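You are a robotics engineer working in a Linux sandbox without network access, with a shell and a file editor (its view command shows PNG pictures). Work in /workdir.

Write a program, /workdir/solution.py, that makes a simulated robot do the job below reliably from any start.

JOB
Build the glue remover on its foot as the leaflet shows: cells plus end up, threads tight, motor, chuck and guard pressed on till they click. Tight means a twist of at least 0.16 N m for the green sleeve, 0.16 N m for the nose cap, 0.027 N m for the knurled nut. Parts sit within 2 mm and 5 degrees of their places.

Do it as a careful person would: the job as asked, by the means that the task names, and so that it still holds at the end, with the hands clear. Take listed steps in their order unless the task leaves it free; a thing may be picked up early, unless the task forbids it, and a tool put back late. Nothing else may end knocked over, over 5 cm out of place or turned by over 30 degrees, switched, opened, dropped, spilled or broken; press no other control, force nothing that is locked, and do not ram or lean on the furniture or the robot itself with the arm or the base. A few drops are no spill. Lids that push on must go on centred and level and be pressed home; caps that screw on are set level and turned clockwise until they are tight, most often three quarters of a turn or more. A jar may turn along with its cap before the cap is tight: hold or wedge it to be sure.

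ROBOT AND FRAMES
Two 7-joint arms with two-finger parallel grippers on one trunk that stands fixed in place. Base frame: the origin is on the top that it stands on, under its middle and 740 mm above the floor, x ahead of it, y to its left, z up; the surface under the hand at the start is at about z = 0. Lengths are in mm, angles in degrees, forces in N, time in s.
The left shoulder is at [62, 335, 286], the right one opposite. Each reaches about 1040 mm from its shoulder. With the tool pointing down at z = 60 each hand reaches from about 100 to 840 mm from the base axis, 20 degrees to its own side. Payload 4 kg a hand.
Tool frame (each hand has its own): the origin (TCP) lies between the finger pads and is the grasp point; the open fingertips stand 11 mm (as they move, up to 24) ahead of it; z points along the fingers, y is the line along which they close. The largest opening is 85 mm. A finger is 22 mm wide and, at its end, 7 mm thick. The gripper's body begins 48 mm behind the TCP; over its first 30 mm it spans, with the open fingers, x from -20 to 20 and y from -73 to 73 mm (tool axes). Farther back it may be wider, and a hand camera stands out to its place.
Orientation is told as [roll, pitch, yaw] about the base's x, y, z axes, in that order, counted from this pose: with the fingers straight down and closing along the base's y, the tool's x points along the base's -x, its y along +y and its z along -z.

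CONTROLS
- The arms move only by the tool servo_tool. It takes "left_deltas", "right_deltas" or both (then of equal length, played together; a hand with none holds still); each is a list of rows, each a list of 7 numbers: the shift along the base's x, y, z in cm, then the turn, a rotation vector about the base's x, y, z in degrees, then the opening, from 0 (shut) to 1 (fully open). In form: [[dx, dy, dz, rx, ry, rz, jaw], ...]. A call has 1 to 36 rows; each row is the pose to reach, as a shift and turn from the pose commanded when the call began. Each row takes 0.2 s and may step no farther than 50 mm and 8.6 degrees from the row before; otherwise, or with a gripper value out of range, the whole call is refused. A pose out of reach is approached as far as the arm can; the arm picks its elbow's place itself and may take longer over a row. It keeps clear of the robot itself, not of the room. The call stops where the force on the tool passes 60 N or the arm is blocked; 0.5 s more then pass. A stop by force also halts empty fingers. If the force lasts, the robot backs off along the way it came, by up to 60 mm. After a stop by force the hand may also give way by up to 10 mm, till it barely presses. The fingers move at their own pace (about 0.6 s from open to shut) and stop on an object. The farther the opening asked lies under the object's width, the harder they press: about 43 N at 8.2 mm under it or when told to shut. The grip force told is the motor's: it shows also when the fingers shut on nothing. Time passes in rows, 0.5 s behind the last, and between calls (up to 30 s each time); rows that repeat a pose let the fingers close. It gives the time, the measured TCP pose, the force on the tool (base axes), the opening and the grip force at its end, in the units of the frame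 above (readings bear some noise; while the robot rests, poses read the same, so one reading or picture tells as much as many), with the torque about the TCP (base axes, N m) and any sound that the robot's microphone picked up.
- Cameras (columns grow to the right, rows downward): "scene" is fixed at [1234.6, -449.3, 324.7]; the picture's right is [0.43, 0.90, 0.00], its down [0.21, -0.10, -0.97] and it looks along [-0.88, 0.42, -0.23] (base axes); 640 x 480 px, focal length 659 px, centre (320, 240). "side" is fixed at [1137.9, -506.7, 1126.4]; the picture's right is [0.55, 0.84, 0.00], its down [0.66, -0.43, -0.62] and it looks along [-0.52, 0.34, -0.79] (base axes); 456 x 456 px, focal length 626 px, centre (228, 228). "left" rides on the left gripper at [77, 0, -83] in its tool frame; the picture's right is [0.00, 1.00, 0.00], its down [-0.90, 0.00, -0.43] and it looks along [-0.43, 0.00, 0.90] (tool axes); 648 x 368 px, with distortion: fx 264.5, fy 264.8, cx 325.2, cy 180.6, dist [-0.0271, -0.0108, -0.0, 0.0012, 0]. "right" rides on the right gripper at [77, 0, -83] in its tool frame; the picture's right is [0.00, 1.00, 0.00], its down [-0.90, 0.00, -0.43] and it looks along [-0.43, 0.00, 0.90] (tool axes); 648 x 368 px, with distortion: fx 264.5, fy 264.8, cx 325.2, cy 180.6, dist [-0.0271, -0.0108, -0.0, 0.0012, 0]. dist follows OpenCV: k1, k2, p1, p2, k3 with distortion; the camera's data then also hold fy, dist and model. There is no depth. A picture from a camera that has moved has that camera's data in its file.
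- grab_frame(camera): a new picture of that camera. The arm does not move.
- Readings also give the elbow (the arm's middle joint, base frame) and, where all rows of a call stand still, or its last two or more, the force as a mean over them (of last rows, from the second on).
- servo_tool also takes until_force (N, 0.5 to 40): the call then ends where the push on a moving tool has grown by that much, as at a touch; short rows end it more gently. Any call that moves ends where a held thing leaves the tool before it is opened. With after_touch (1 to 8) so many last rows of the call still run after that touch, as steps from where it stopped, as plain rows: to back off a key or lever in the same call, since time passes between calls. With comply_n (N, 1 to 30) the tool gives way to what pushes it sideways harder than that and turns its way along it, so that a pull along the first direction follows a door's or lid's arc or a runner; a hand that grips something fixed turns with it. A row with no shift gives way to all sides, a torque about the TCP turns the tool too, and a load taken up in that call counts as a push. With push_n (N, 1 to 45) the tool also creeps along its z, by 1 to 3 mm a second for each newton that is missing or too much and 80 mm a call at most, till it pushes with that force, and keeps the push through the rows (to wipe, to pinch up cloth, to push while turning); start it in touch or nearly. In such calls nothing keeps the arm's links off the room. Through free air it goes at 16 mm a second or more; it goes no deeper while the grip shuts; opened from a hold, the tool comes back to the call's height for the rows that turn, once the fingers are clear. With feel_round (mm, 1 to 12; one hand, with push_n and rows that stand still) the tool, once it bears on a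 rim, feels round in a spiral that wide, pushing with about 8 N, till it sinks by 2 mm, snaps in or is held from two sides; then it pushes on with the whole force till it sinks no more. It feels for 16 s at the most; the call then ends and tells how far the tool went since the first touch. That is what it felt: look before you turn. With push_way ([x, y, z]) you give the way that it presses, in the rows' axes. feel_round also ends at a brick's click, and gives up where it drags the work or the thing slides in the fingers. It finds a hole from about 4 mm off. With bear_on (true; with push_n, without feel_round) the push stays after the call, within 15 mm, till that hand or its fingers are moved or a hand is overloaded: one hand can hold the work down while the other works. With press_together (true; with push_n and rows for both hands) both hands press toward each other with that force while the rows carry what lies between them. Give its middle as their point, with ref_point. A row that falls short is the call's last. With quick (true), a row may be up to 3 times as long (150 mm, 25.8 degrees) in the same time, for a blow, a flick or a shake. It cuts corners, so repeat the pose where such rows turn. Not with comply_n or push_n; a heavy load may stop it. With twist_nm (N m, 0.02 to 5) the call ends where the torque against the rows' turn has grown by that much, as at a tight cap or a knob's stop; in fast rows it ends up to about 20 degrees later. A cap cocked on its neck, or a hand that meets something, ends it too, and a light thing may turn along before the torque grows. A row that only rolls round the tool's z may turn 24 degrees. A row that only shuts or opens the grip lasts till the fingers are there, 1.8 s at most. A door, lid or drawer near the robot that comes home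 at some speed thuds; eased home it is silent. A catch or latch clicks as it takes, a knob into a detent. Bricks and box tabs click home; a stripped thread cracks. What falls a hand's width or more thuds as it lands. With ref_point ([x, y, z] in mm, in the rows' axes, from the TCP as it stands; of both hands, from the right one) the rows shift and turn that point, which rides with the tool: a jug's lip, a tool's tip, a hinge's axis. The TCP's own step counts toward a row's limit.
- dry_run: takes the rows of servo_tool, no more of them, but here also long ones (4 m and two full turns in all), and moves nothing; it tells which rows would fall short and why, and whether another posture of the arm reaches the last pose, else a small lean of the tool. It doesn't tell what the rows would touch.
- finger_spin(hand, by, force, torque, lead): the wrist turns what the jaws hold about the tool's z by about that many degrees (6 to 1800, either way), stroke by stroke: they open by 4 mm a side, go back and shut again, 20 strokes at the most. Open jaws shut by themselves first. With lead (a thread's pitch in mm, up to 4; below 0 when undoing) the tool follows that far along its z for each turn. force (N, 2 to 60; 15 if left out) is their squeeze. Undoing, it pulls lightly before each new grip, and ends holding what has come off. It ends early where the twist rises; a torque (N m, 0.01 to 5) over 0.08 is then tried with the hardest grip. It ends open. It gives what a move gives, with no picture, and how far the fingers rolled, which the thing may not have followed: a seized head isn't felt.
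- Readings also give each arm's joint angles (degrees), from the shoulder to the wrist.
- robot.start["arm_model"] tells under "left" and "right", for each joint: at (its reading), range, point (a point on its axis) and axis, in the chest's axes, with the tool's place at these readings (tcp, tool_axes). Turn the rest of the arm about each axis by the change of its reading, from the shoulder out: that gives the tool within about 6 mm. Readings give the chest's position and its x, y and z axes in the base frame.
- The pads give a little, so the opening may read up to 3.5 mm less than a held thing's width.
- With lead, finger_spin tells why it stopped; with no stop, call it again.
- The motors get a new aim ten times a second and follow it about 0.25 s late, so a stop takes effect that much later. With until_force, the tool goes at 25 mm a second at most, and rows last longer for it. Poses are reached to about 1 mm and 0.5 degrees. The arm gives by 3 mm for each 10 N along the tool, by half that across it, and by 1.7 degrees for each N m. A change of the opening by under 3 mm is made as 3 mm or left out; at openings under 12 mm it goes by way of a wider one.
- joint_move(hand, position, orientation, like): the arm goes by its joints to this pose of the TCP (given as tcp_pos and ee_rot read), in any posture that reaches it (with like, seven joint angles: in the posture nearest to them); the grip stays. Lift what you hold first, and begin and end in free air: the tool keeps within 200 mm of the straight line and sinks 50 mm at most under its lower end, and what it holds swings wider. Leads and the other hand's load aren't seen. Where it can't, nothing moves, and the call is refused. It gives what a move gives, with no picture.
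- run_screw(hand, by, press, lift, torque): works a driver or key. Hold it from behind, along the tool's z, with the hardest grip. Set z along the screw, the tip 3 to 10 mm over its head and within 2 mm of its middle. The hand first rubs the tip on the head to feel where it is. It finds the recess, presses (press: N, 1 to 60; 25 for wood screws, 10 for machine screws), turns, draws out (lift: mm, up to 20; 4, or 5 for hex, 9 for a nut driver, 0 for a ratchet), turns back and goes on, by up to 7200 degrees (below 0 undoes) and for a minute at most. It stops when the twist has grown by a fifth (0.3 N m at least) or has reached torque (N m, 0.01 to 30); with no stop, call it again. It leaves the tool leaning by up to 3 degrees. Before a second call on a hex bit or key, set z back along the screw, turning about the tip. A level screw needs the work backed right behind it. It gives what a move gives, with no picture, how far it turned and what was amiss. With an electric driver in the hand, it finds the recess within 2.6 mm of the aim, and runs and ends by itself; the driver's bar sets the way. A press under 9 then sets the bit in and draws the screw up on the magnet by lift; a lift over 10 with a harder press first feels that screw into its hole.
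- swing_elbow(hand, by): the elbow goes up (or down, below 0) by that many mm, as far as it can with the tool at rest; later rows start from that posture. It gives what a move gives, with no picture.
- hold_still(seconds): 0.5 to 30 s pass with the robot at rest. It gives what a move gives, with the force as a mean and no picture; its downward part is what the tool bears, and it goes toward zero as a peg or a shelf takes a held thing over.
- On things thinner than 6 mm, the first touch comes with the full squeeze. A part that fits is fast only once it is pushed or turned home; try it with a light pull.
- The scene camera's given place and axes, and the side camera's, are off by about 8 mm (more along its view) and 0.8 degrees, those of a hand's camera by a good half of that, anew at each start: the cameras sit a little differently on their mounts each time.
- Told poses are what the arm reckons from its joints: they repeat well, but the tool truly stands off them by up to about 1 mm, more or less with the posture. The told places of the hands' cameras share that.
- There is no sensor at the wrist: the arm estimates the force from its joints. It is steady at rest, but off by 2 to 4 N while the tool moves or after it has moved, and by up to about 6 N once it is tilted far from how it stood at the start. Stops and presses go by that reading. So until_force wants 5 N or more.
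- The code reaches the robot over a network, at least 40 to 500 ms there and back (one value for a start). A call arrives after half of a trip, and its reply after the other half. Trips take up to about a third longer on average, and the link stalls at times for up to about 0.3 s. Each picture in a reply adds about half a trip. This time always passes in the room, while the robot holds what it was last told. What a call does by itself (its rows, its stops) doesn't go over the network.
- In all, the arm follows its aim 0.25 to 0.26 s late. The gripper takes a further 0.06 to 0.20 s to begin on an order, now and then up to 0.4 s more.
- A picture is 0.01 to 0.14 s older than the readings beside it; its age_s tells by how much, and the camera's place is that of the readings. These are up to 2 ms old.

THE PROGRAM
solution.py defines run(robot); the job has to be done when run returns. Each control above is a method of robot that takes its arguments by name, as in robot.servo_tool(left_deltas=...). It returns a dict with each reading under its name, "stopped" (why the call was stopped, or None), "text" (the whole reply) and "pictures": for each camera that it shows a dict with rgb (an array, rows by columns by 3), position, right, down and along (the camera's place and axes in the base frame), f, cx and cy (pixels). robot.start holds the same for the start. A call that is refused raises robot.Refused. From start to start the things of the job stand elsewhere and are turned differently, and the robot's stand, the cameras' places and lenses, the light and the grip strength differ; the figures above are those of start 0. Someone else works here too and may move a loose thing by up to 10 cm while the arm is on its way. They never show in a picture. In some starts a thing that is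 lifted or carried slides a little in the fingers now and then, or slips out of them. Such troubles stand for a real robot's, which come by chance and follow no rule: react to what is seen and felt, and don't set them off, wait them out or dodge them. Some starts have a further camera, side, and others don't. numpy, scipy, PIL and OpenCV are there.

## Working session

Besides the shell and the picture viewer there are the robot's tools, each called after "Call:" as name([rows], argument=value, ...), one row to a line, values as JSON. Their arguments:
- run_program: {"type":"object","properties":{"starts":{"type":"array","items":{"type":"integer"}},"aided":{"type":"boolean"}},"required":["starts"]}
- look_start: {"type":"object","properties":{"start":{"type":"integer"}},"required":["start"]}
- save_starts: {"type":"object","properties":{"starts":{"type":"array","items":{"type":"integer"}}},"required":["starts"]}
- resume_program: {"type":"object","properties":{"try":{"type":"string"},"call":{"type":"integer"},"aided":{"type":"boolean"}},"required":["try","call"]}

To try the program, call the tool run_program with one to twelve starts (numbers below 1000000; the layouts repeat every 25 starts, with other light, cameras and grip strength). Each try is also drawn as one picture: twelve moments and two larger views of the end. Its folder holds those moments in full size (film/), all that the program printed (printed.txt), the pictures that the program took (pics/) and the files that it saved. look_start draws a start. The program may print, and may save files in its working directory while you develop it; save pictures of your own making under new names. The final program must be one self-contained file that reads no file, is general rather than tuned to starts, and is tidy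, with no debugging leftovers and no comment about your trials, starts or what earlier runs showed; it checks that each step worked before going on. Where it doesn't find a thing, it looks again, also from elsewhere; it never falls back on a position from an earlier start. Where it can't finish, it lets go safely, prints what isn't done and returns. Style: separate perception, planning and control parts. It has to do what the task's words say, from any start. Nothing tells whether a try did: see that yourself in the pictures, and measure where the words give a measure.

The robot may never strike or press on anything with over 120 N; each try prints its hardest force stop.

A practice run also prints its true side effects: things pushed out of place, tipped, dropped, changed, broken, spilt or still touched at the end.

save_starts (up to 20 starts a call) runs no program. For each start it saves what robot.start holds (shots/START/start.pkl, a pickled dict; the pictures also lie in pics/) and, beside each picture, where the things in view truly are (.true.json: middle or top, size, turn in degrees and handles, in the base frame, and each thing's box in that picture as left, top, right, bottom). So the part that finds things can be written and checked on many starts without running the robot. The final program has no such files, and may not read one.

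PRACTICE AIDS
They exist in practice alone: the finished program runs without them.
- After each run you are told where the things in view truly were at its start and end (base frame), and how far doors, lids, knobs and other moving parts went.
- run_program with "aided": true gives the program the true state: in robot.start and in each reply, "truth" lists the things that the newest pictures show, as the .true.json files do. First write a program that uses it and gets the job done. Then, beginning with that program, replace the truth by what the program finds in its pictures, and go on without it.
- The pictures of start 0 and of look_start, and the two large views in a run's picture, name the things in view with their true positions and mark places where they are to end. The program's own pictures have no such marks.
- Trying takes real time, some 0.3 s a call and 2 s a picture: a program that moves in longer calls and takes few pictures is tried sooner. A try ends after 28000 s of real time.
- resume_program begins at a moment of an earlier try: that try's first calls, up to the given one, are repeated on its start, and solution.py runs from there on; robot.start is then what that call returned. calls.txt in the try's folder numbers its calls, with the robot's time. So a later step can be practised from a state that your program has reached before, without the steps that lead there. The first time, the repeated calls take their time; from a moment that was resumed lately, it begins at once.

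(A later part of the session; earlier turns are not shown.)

```bash
cd /workdir && cat src/80_looking.py src/70_control.py
```

```text
# ======================================================================================
# Control: both arms, getting about and looking
# ======================================================================================

class Crew:
    """The two arms. One works at a time, while the other is parked."""

    SURVEY = [(-280, -130), (0, -130), (280, -130), (280, 110), (0, 110), (-280, 110)]
    OUTSKIRTS = [(x, y) for x in (-520, -330, -110, 110, 330, 520) for y in (-260, -30, 200)]

    def __init__(self, robot):
        self.arms = {side: Arm(robot, side) for side in ("left", "right")}
        views = [self.arms[name].view_of(picture) if name in self.arms else View(picture)
                 for name, picture in robot.start["pictures"].items()]
        self.scene = Scene(*self._spot_foot(views), [arm.chain.shoulder for arm in self.arms.values()])
        self.parking = {arm: parking_posture(arm.chain, self.scene.walls()) for arm in self.arms.values()}
        self.arm = self.main = max(self.arms.values(), key=self._elbow_room)

    def _spot_foot(self, views):
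        """Search these views for the foot, and more from above if need be. Gives all views and its pose."""
        grid, more = plan_grid(Pose(), (100, -450), (900, 450)), self._look_round()
        fits = [search_foot(view, grid) for view in views]
        while max(score for score, _ in fits) < 0.48 and (view := next(more, None)):
            views.append(view)
            fits.append(search_foot(view, grid))
        score, foot = max(fits, key=lambda fit: fit[0])
        if score < 0.35:
            raise Setback("the foot is not in sight")
        return views, foot

    def _look_round(self):
        """Pictures to all sides from the raised hands."""
        for arm in self.arms.values():
            arm.move(arm.aim.shifted(Z * max(420 - arm.aim.p[2], 0)))
            for roll in np.sign(arm.q[6]) * np.array([135, 45, -45, -135]):
                arm.joint_move(np.r_[arm.q[:6], roll])
                yield arm.look()

    def _elbow_room(self, arm):
        normal, offset = self.scene.walls()[0]
        shoulder = arm.chain.shoulder
        return min(offset - normal @ shoulder, 400) - abs(norm((self.scene.foot.p - shoulder)[:2]) - 470)

    def other(self, arm):
        return self.arms["left" if arm.side == "right" else "right"]

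    # ---- getting about

    def obstacles(self, arm, but=None, parked=True):
        other = self.other(arm)
        points = [pose(shape.bounds) for shape, pose in self.scene.things(but)]
        if not self.scene.loose and self.scene.block is None:
            points.append(plan_grid(self.scene.foot, (-400, -300), (400, 300))[::8, ::8].reshape(-1, 3) + Z * 50)
        return Obstacles(arm.chain, self.scene.walls(), balls_of(other.chain, self.parking[other] if parked else other.q),
                         np.vstack(points))

    def workers(self, but=None):
        """Both arms as the planner needs them; a change of arms costs extra."""
        return [Worker(arm.side, self.obstacles(arm, but), arm.q,
                       1.5 * (arm is not self.main) + 0.5 * (arm is not self.arm) + 3.0 * arm.failed_checks)
                for arm in (self.main, self.other(self.main))]

    def rise(self, load=None):
        """Lift the hand straight up until it is clear of the things."""
        arm, obstacles = self.arm, self.obstacles(self.arm)
        for _ in range(6):
            if obstacles.arm_gap(arm.q, load=load)[0] >= min(5.0, obstacles.arm_gap(arm.q, with_hand=False)[0]):
                break
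            arm.move(arm.aim.shifted(Z * 35), step=12)

    def go(self, postures, load=None):
        """Move to the first of these postures that there is a way to."""
        self.rise(load)
        obstacles = self.obstacles(self.arm, parked=False)
        for q in postures[:5]:
            route = obstacles.route(self.arm.q, q, load)
            if route is not None:
                return self.arm.follow(route)
        raise NoWay("the %s arm finds no way there" % self.arm.side)

    def park(self, arm):
        if np.abs(arm.q - self.parking[arm])[:6].max() > 8:
            working, self.arm = self.arm, arm
            self.go([np.r_[self.parking[arm][:6], arm.q[6].clip(-120, 120)]])
            self.arm = working

    def use(self, side=None):
        """Make this, or the main arm, the working arm, and give it."""
        arm = self.arms[side] if side else self.main
        self.park(self.other(arm))
        self.arm = arm
        if arm.foot is None and not self.calibrate(arm):
            arm.failed_checks, self.main = arm.failed_checks + 1, self.other(arm)
            if self.main.foot is not None:
                self.use()
            raise Setback("the %s camera could not be checked against the foot" % arm.side)
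        self.scene.rebase(arm.foot)
        return arm

    # ---- looking

    def view_options(self, arm, target, distance, slant, earlier=(), but=None, along=None):
        """Ranked postures for a clear view of the target, unlike the earlier ones. A part that lies
        along a line is best seen end on, but a slender one from the side."""
        options = []
        for stretch in (1.0, 1.25, 1.6):
            poses, directions = viewpoints(arm.camera, target, distance * stretch)
            costs = np.abs(np.degrees(np.arccos(-directions[:, 2].clip(-1, 1))) - slant) / 30 + 3 * (stretch - 1)
            for view in earlier:
                before = unit(target - view.camera.p)
                costs += 3 * np.maximum(0, 1 - norm(directions - before) / 0.75)
                if but is not None and but.slender and along is None:
                    costs += 2.5 * np.abs(unit(directions[:, :2]) @ unit(before[:2]))
            if along is not None:
                aligned = np.abs(directions @ along)
                costs += 2.5 * aligned if but.slender else 2 * np.maximum(0, 0.5 - aligned)
            sight = target - directions[:, None] * np.linspace(12, distance, 30)[:, None]
            for shape, pose in self.scene.things(but):
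                costs += 4 * shape.contains(pose.local(sight)).any(1)
            options += rated_postures(self.obstacles(arm), arm.q, poses, costs)
            if options and min(cost for cost, _ in options) < 2.5:
                break
        return sorted(options, key=lambda option: option[0])

    def observe(self, *aim, **details):
        """A picture as view_options describes it, by the working arm if that can get a good one."""
        options = self.view_options(self.arm, *aim, **details)
        if self.arm.foot is not None and (not options or options[0][0] > 4):
            other = self.other(self.arm)
            others = self.view_options(other, *aim, **details)
            extra = (0.5 if other is self.main else 2.5) + 3.0 * other.failed_checks
            if others and (not options or others[0][0] + extra < options[0][0]):
                self.use(other.side)
                options = self.view_options(self.arm, *aim, **details)
        if self.arm.opening < 60:
            self.rise()
            self.arm.grip(Arm.OPEN)
        self.go([q for _, q in options])
        return self.arm.look()

    def calibrate(self, arm):
        """Learn how the camera sits on the hand and where the foot is, from the foot's screws. Tells whether it worked."""
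        scene, views, sightings = self.scene, [], []
        for count, (distance, slant) in enumerate([(300, 0), (185, 25), (185, 25), (185, 25), (185, 42), (185, 25)] * 2):
            view = self.observe(scene.foot(Z * 32), distance, slant, views[1:][-2:])
            views.append(view)
            if count == 0:
                arm.mat = view.mat = mat_tint(view.rgb)
            tower = scene.tower()[1:]
            score, seen = fit_foot_freely(view, scene.foot, tower)
            if score < 0.4:
                continue
            sightings += [(view, index, pixel) for index, pixel in screw_pixels(view, seen, tower)]
            if len(sightings) >= 3:
                arm.mount, foot, miss = solve_mount(sightings, scene.foot)
                view.camera = view.told @ arm.mount
                if self.other(arm).foot is None:
                    scene.foot = foot
                if count >= 5 and len(sightings) >= 18 and miss < 0.6:
                    arm.foot, arm.failed_checks = foot, 0
                    return True
        return False

    def overviews(self, places, distance, slant):
        """Pictures of these places on the table, as far as the arms can get them."""
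        view = None
        for place in places:
            try:
                again = view is not None and norm((view.at_height(view.centre, 0) - place)[:2]) < 60
                view = self.observe(place * [1, 1, 0], distance, 25 if again else slant, [view] if again else [])
                yield place, view
            except Setback as setback:
                print("No picture of one place:", setback)

    def survey(self):
        """Look over the whole table."""
        scene = self.scene
        views = [view for _, view in self.overviews([scene.foot([x, y, 0]) for x, y in self.SURVEY], 330, 0)]
        score, leaflet = search_leaflet(views, scene.foot)
        if score > 0.7:
            scene.leaflet = leaflet
        ratings = scene.update(views, plan_grid(scene.foot, (-500, -340), (500, 330)))
        for part, score in ratings.items():
            if score < 0.3 or part not in scene.loose or part.stand and not scene.on_stand(part, scene.loose[part], scene.block):
                scene.loose.pop(part, None)
                self.find(part)

    def examine(self, part):
        """Look closely at a loose part, until its pose is sure. Tells whether it was there."""
        scene, views = self.scene, []
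        if part not in scene.loose:
            return False
        for _ in range(7):
            believed = scene.loose[part]
            target, along = believed(part.shape.middle), believed.axis if lies(believed) else None
            slant = 42 if along is not None or len(views) > 1 else 0 if part.keyed and not views else 25
            try:
                views.append(self.observe(target, 165, slant, views, part, along))
            except NoWay:
                scene.rule_out(part, believed)
                return False
            if len(views) < 2:
                continue
            scene.follow_block(views, scene.grid_round(target, 230))
            believed = scene.loose[part]
            scene.forget(part)
            if not scene.on_tower(part, believed):
                scene.search(part, views, scene.grid_round(target, 70), believed, scene.SURE)
            score, pose, lead = scene.identify(part, views, scene.loose.pop(part, believed))
            if score > (scene.LIKELY if len(views) < 4 else scene.SURE - 0.05):
                scene.loose[part] = pose
                askew = part.leans(pose) or scene.on_tower(part, pose)
                if score > scene.SURE and lead > 0.06 and len(views) >= 2 + askew or len(views) >= 4:
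                    scene.update(views, scene.grid_round(target, 150))
                    scene.loose[part] = pose
                    scene.sharpen_round(part, views)
                    return True
            else:
                scene.rule_out(part, believed)
                if scene.search(part, views[-1:], scene.grid_round(target, 150)) < scene.SURE:
                    break
                views = views[-1:]
        scene.forget(part)
        return False

    def find_near(self, part):
        """Look for a loose part round where it was last, and on the tower if that is close. Tells whether it was found."""
        scene, last = self.scene, self.scene.last_place(part)
        if part not in scene.loose and part not in scene.last_seen and part.stand and scene.block is not None:
            scene.loose[part] = scene.block @ Pose(part.stand)
        if self.examine(part) or self._spot(part, [last, last], 300, 0, 0.12):
            return True
        if norm((last - scene.foot.p)[:2]) > 120:
            return False
        scene.loose[part] = scene.seat(part, part.heights.lodged + 6)
        return self.examine(part)

    def find(self, part):
        """Find a loose part and take its exact pose; search the table if it isn't where it was."""
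        scene, last = self.scene, self.scene.last_place(part)
        if self.find_near(part):
            return
        for places, distance, slant in ((self.SURVEY, 300, 0), (self.OUTSKIRTS, 230, 25)):
            places = sorted((scene.foot([x, y, 0]) for x, y in places), key=lambda p: norm(p - last))
            if self._spot(part, places, distance, slant, scene.LIKELY):
                return
        scene.ruled_out.clear()
        raise Lost("the %s is nowhere to be seen" % part.name)

    def trace_strays(self, parts):
        """Look where those of these parts were last that have dropped out of sight, so that the hands keep off them."""
        for part in parts:
            if self.scene.pose_of(part) is None and part in self.scene.last_seen:
                self._spot(part, [self.scene.last_seen[part]], 300, 0, self.scene.LIKELY)

    def _spot(self, part, places, distance, slant, least):
        """Search pictures of these places for a part, and examine what looks like it. Tells whether it was found."""
        scene = self.scene
        for place, view in self.overviews(places, distance, slant):
            grid = scene.grid_round(place, distance)
            scene.update([view], grid)
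            for _ in range(2):
                if (part in scene.loose or scene.search(part, [view], grid, least=least) > least) and self.examine(part):
                    return True
        return False

    def inspect(self, part):
        """Measure a part on the tower from two sides, and forget it if it isn't there. The keyed discs
        have to rate higher than other parts, as their outlines are alike."""
        scene, views, heights = self.scene, [], part.heights
        for _ in range(4):
            target = scene.built[part](Z * max(part.height - 15, part.height / 2))
            view = self.observe(target, 150 + part.shape.reach, 42, views, part)
            view.camera = view.camera.shifted(-scene.misplacement(view, part, [(part.shape, scene.built[part])]))
            views.append(view)
            if len(views) >= 2:
                highest = heights.caught if len(views) == 2 else heights.entry
                score, pose = scene.measure(part, views, np.arange(heights.seat, highest + 3, 2.5))
                if score > (0.43 if part.keyed else 0.15 if part.slender else 0.25):
                    upside_down = part.shape is CELL and plus_end_lead(views, pose, scene.tower(part)) < -0.2
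                    scene.built[part] = part.reversed(pose) if upside_down else pose
                    return True
        scene.forget(part)
        return False
# ======================================================================================
# Control: one arm with its hand and camera
# ======================================================================================

class Setback(Exception):
    """A step didn't work; it may be tried again."""


class NoWay(Setback):
    """An arm can't get to where it is wanted."""


class Lost(Setback):
    """A part is nowhere to be seen."""


class Arm:
    OPEN = 85.0
    GIVE = 0.55  # mm for each N on the tool

    def __init__(self, robot, side):
        self.robot, self.side = robot, side
        self.chain, self.snapped, self.pairs, self.drift = Chain(robot.start, side), False, [], np.zeros(3)
        self._read(robot.start)
        self.aim, self.opening = self.pose, min(self.width, self.OPEN)
        self._match(robot.start["pictures"][side])
        self.mount, self.foot, self.failed_checks = Pose(), None, 0
        self.mat = mat_tint(robot.start["pictures"][side]["rgb"])

    def _read(self, reply):
        def reading(name):
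            return np.array(reply[self.side + "_" + name], float)

        self.reply = reply
        self.pose = Pose(reading("tcp_pos") + self.drift,
                         Rotation.from_euler("xyz", reading("ee_rot"), degrees=True).as_matrix() @ TOOL_DOWN)
        self.q, self.force, self.width = reading("joint angles"), reading("wrist_force"), float(reading("grip_width"))
        self.snapped |= any(sound in str(reply.get("heard")) for sound in ("snap", "click"))

    def _match(self, picture):
        """Learn from one more picture how the told poses of the tool and of its camera go together."""
        self.pairs.append((self.pose.shifted(-self.drift), told_pose(picture)))
        self.told_camera, drift = match_frames(self.pairs)
        self.pose, self.aim = self.pose.shifted(drift - self.drift), self.aim.shifted(drift - self.drift)
        self.drift = drift

    @property
    def camera(self):
        """The camera's pose in the tool frame."""
        return self.told_camera @ self.mount

    def said(self, word):
        return word in self.reply["text"]

    def view_of(self, picture):
        view = View(picture, self.mount, width=self.width, mat=self.mat)
        view.tool = view.told @ self.told_camera.inv()
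        return view

    def look(self):
        picture = self.robot.grab_frame(camera=self.side)["pictures"][self.side]
        self._match(picture)
        return self.view_of(picture)

    def play(self, poses, opening=None, **options):
        """Send these poses as rows. Returns why the arm stopped early, or None."""
        self.opening = self.opening if opening is None else float(np.clip(opening, 0, self.OPEN))
        for first in range(0, len(poses), 36):
            batch = poses[first:first + 36]
            rows = [[*map(float, (pose.p - self.aim.p) / 10), *map(float, rotvec(pose.R @ self.aim.R.T)),
                     self.opening / self.OPEN] for pose in batch]
            self._read(self.robot.servo_tool(**{self.side + "_deltas": rows}, **options))
            stopped = self.reply["stopped"] or ("out of reach" if self.said("out of reach") else None)
            if self.said("lies on the row's line"):
                way = [self.aim, *batch]
                self.aim = min((a.toward(b, share) for a, b in zip(way, batch) for share in np.linspace(0, 1, 11)),
                               key=lambda pose: sum(pose.gap(self.pose)))
            else:
                self.aim = self.pose if stopped or "push_n" in options else batch[-1]
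            if stopped:
                return stopped
        return None

    def move(self, *goals, step=30.0, turn_step=6.0, rest=0, opening=None, **options):
        """Go through the goals in straight lines, then rest for some rows."""
        poses, last = [], self.aim
        for goal in goals:
            distance, angle = last.gap(goal)
            count = int(max(1, np.ceil(distance / step), np.ceil(angle / turn_step)))
            poses += [last.toward(goal, (k + 1) / count) for k in range(count)]
            last = goal
        return self.play(poses + [last] * rest, opening, **options)

    def grip(self, opening):
        self.play([self.aim] * 3, opening)
        return self.width

    def sink(self, depth, step, force):
        """Go straight down, in rows of this length, until the tool touches. Tells whether it did."""
        return self.move(self.aim.shifted(-Z * depth), step=step, until_force=force) is not None

    def align(self, point, target):
        """Correct the aim until a point in the tool frame stands over the target."""
        for _ in range(3):
            miss = (target - self.pose(point)) * [1, 1, 0]
            if norm(miss) < 0.35:
                break
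            self.play([self.aim.shifted(0.8 * miss)] * 2)

    def push(self, force, poses=None, **options):
        """Press straight down with a force, while going through these poses."""
        self.play(poses or [self.aim] * 6, push_n=float(np.clip(force, 2, 45)), push_way=[0, 0, -1], **options)

    def spin(self, by, thread):
        """Turn what is between the fingers. Gives how far they rolled and whether it is tight."""
        self._read(self.robot.finger_spin(hand=self.side, by=by, force=thread.squeeze, torque=thread.torque,
                                          lead=float(np.copysign(thread.pitch, by))))
        self.aim, self.opening = self.pose, min(self.width, self.OPEN)
        return float(self.reply.get("fingers rolled", 0.0)), "torque asked" in str(self.reply["stopped"])

    def joint_move(self, q):
        pose = self.chain.pose(q)
        self._read(self.robot.joint_move(hand=self.side, position=pose.p.tolist(),
                                         orientation=angles_of(pose.R @ TOOL_DOWN), like=q.tolist()))
        self.aim = self.pose if self.reply["stopped"] else pose.shifted(self.drift)
        if self.reply["stopped"]:
            raise Setback("the %s arm was stopped on its way: %s" % (self.side, self.reply["stopped"]))

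    def follow(self, route):
        """Go through postures, in joint moves short enough for the tool to stay near their chord."""
        route = list(route)
        while route:
            p = self.chain.forward(np.linspace(self.q, route[0], 13))[0]
            bows = norm(p - np.linspace(p[0], p[-1], 13)).max() > 110 or p[:, 2].min() < p[[0, -1], 2].min() - 25
            try:
                if not bows:
                    self.joint_move(route[0])
                    route.pop(0)
                    continue
            except self.robot.Refused as refusal:
                if np.abs(route[0] - self.q).max() < 8:
                    raise Setback("a joint move of the %s arm was refused: %s" % (self.side, refusal))
            route.insert(0, (self.q + route[0]) / 2)
```

```bash
cd /workdir && cat tools/bm.py tools/b.sh tools/p1.py tools/nearmap.py; python3 tools/bm.py 064_168 | tail -20; python3 tools/bm.py 064_161 | tail -8;  python3 tools/bm.py 064_170 | tail -20
```

```text
# bm.py RUN:CALL[:UNTIL] ... : dev build that can be resumed at any of these saved states (picked by the tools' places)
import sys,pickle,os;sys.path.insert(0,'/workdir/tools')
from rl import rundir
def states(n):
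    f=open(rundir(n)+'/states.pkl','rb');S=[]
    while True:
        try:S.append(pickle.load(f))
        except EOFError:return S
R=[]
for a in sys.argv[1:]:
    a=a.split(':');S=states(a[0])
    if len(a)==1: print(a[0],[(n,k) for n,k,s in S]);continue
    n,k,s=[e for e in S if e[0]<=int(a[1])][-1];R.append((n,s,int(a[2]) if len(a)>2 else 12));print(os.path.basename(rundir(a[0])),'call',n,'part',k)
if R:
    open('/tmp/resume.py','w').write('RESUMES=%r\n'%(R,));os.system('python3 tools/build.py /tmp/resume.py exp/log.py exp/trace.py '+os.environ.get('EXP',''))
#!/bin/sh
# dev build; with args RUN PARTINDEX [UNTIL] [NTH]: embeds the state saved there and prints the call to resume from
cd /workdir
if [ -n "$1" ]; then python3 - "$@" <<'PY'
import sys,pickle;sys.path.insert(0,'tools')
from rl import rundir
d=rundir(sys.argv[1]);f=open(d+'/states.pkl','rb');S=[]
while True:
    try:S.append(pickle.load(f))
    except EOFError:break
n,k,s=[e for e in S if e[1]==int(sys.argv[2])][int(sys.argv[4]) if len(sys.argv)>4 else 0]
open('/tmp/resume.py','w').write('RESUME=%r\n'%((n,s,int(sys.argv[3]) if len(sys.argv)>3 else 12),));print(d,'call',n)
PY
python3 tools/build.py /tmp/resume.py exp/log.py exp/trace.py $EXP
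else python3 tools/build.py exp/log.py exp/trace.py $EXP; fi
exec(open('tools/dev.py').read())
from lay import things
import json
FEET=json.load(open('tools/feet.json'))
def true_scene(i):
    T=things(i);L=[t for t in T if t['name']=='leaflet'][0];f=FEET[str(i%25)]
    S=scene_of(upright([f[0]+2,f[1]-3,.3],f[2]),upright([*L['centre'][:2],0],L['yaw']));S.ruled_out=[]
    for t in T:
        if t['name']=='parts block': S.block=tpose(t)[1].shifted(Z*.3)
        elif t['name']!='leaflet':
            p=NM[t['name']];p=PARTS[0] if p is PARTS[1] and PARTS[0] not in S.loose else p;S.loose[p]=tpose(t)[1].shifted(Z*.3)
    return S
def workers_of(S,s,but,main=None):
    ch=[Chain(s,h) for h in('left','right')];pk=[parking_posture(c,S.walls()) for c in ch]
    pts=np.vstack([po(sh.bounds) for sh,po in S.things(but)])
    n,o=S.walls()[0];m=max((0,1),key=lambda k:min(o-n@ch[k].shoulder,400)-abs(norm((S.foot.p-ch[k].shoulder)[:2])-470))
    return [Worker('LR'[k],Obstacles(ch[k],S.walls(),balls_of(ch[1-k],pk[1-k]),pts),pk[k],2.0*(k!=m)) for k in(m,1-m)]
if __name__=='__main__':
  for i in eval(sys.argv[1]):
    S=true_scene(i);s=start_of(i);out='%2d'%i;t0=time.time()
    for p in PARTS[5:]:
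        if p in S.loose and not p.stand and norm((S.loose[p](p.shape.middle)-S.foot.p)[:2])<92:
            c=next(set_downs(S,p,workers_of(S,s,p),.6),None);out+=' [%s %s]'%(p.name.split()[-1][:3],c and '%s%.1f'%(c.side,c.cost))
            if c: S.loose[p]=c.goal
    for p in PARTS:
        if p in S.loose:
            out+=' %s '%p.name.split()[-1][:3]
            for k in range(3):
                W=workers_of(S,s,p);c,fin=plan_toward_seat(S,p,W,.6,k==0 and not p.stand)
                out+=('%s%.0f%s%s:%.1f'%(c.side,angle_between(-c.grasp.axis,Z),'f'*int(c.grasp.R[2,0]<-.01),'e'*int(abs(c.width-2*p.radius)>.1),c.cost) if c else '---')
                if fin or not c: break
                S.loose[p]=c.goal;out+='>'
        S.forget(p);S.built[p]=S.seat(p,p.heights.seat)
    print(out,round(time.time()-t0),flush=True)
# nearmap.py RUN_START PARTNAME SLOPE N: which resting poses round the tower have a plan
exec(open('tools/dev.py').read())
run,name,slope,N=sys.argv[1],sys.argv[2],int(sys.argv[3]),int(sys.argv[4])
p=NAMED[name];k=PARTS.index(p);call=[s[0] for s in states(run) if s[1]==k][0]
J=job_at(run,call);S=J.scene;rng=np.random.default_rng(1);res=[]
W=J.crew.workers(p);T=W[0].obstacles
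while len(res)<N:
    r,a,yaw=rng.uniform(26,95),rng.uniform(0,360),rng.uniform(0,360)
    c=S.foot(turn(Z*a)@X*r);pose=p.resting(slope,S.ground(c),yaw)
    pts=pose(p.shape.points)
    if T.tree.query(pts)[0].min()<1.0 and S.ground(c)[2]<1 or any(sh.contains(po.local(pts+Z*.6)).any() for sh,po in S.things(p)): continue
    S.loose[p]=pose;t=time.time()
    carry=next(set_downs(S,p,W,.6),None) or (None if p.slender else plan_to_seat(S,p,pose,W,.6))
    l=S.foot.local(c);res.append((r,carry is not None))
    print('%3.0f (%4.0f,%4.0f) z%2.0f rel%4.0f %s %.0fs'%(r,l[0],l[1],S.ground(c)[2],wrap(yaw-S.foot.yaw-a,180),'%.1f'%carry.cost if carry else '---',time.time()-t),flush=True)
print(name,sum(b for a,b in res),'/',N)
064_168 [(25, 0), (56, 1), (94, 2), (128, 3), (205, 3), (233, 3), (245, 3), (257, 3), (269, 3), (365, 3), (394, 3), (407, 3), (421, 3), (435, 3)]
064_161 [(98, 0), (136, 1), (172, 2), (206, 3), (295, 4), (327, 5), (365, 5), (396, 6), (460, 7), (510, 8), (594, 9), (609, 9), (645, 10), (713, 11), (730, 11), (749, 11)]
064_170 [(25, 0), (55, 1), (90, 2), (123, 3), (157, 4), (186, 5), (222, 5), (460, 3), (568, 3), (676, 3), (784, 3)]
```

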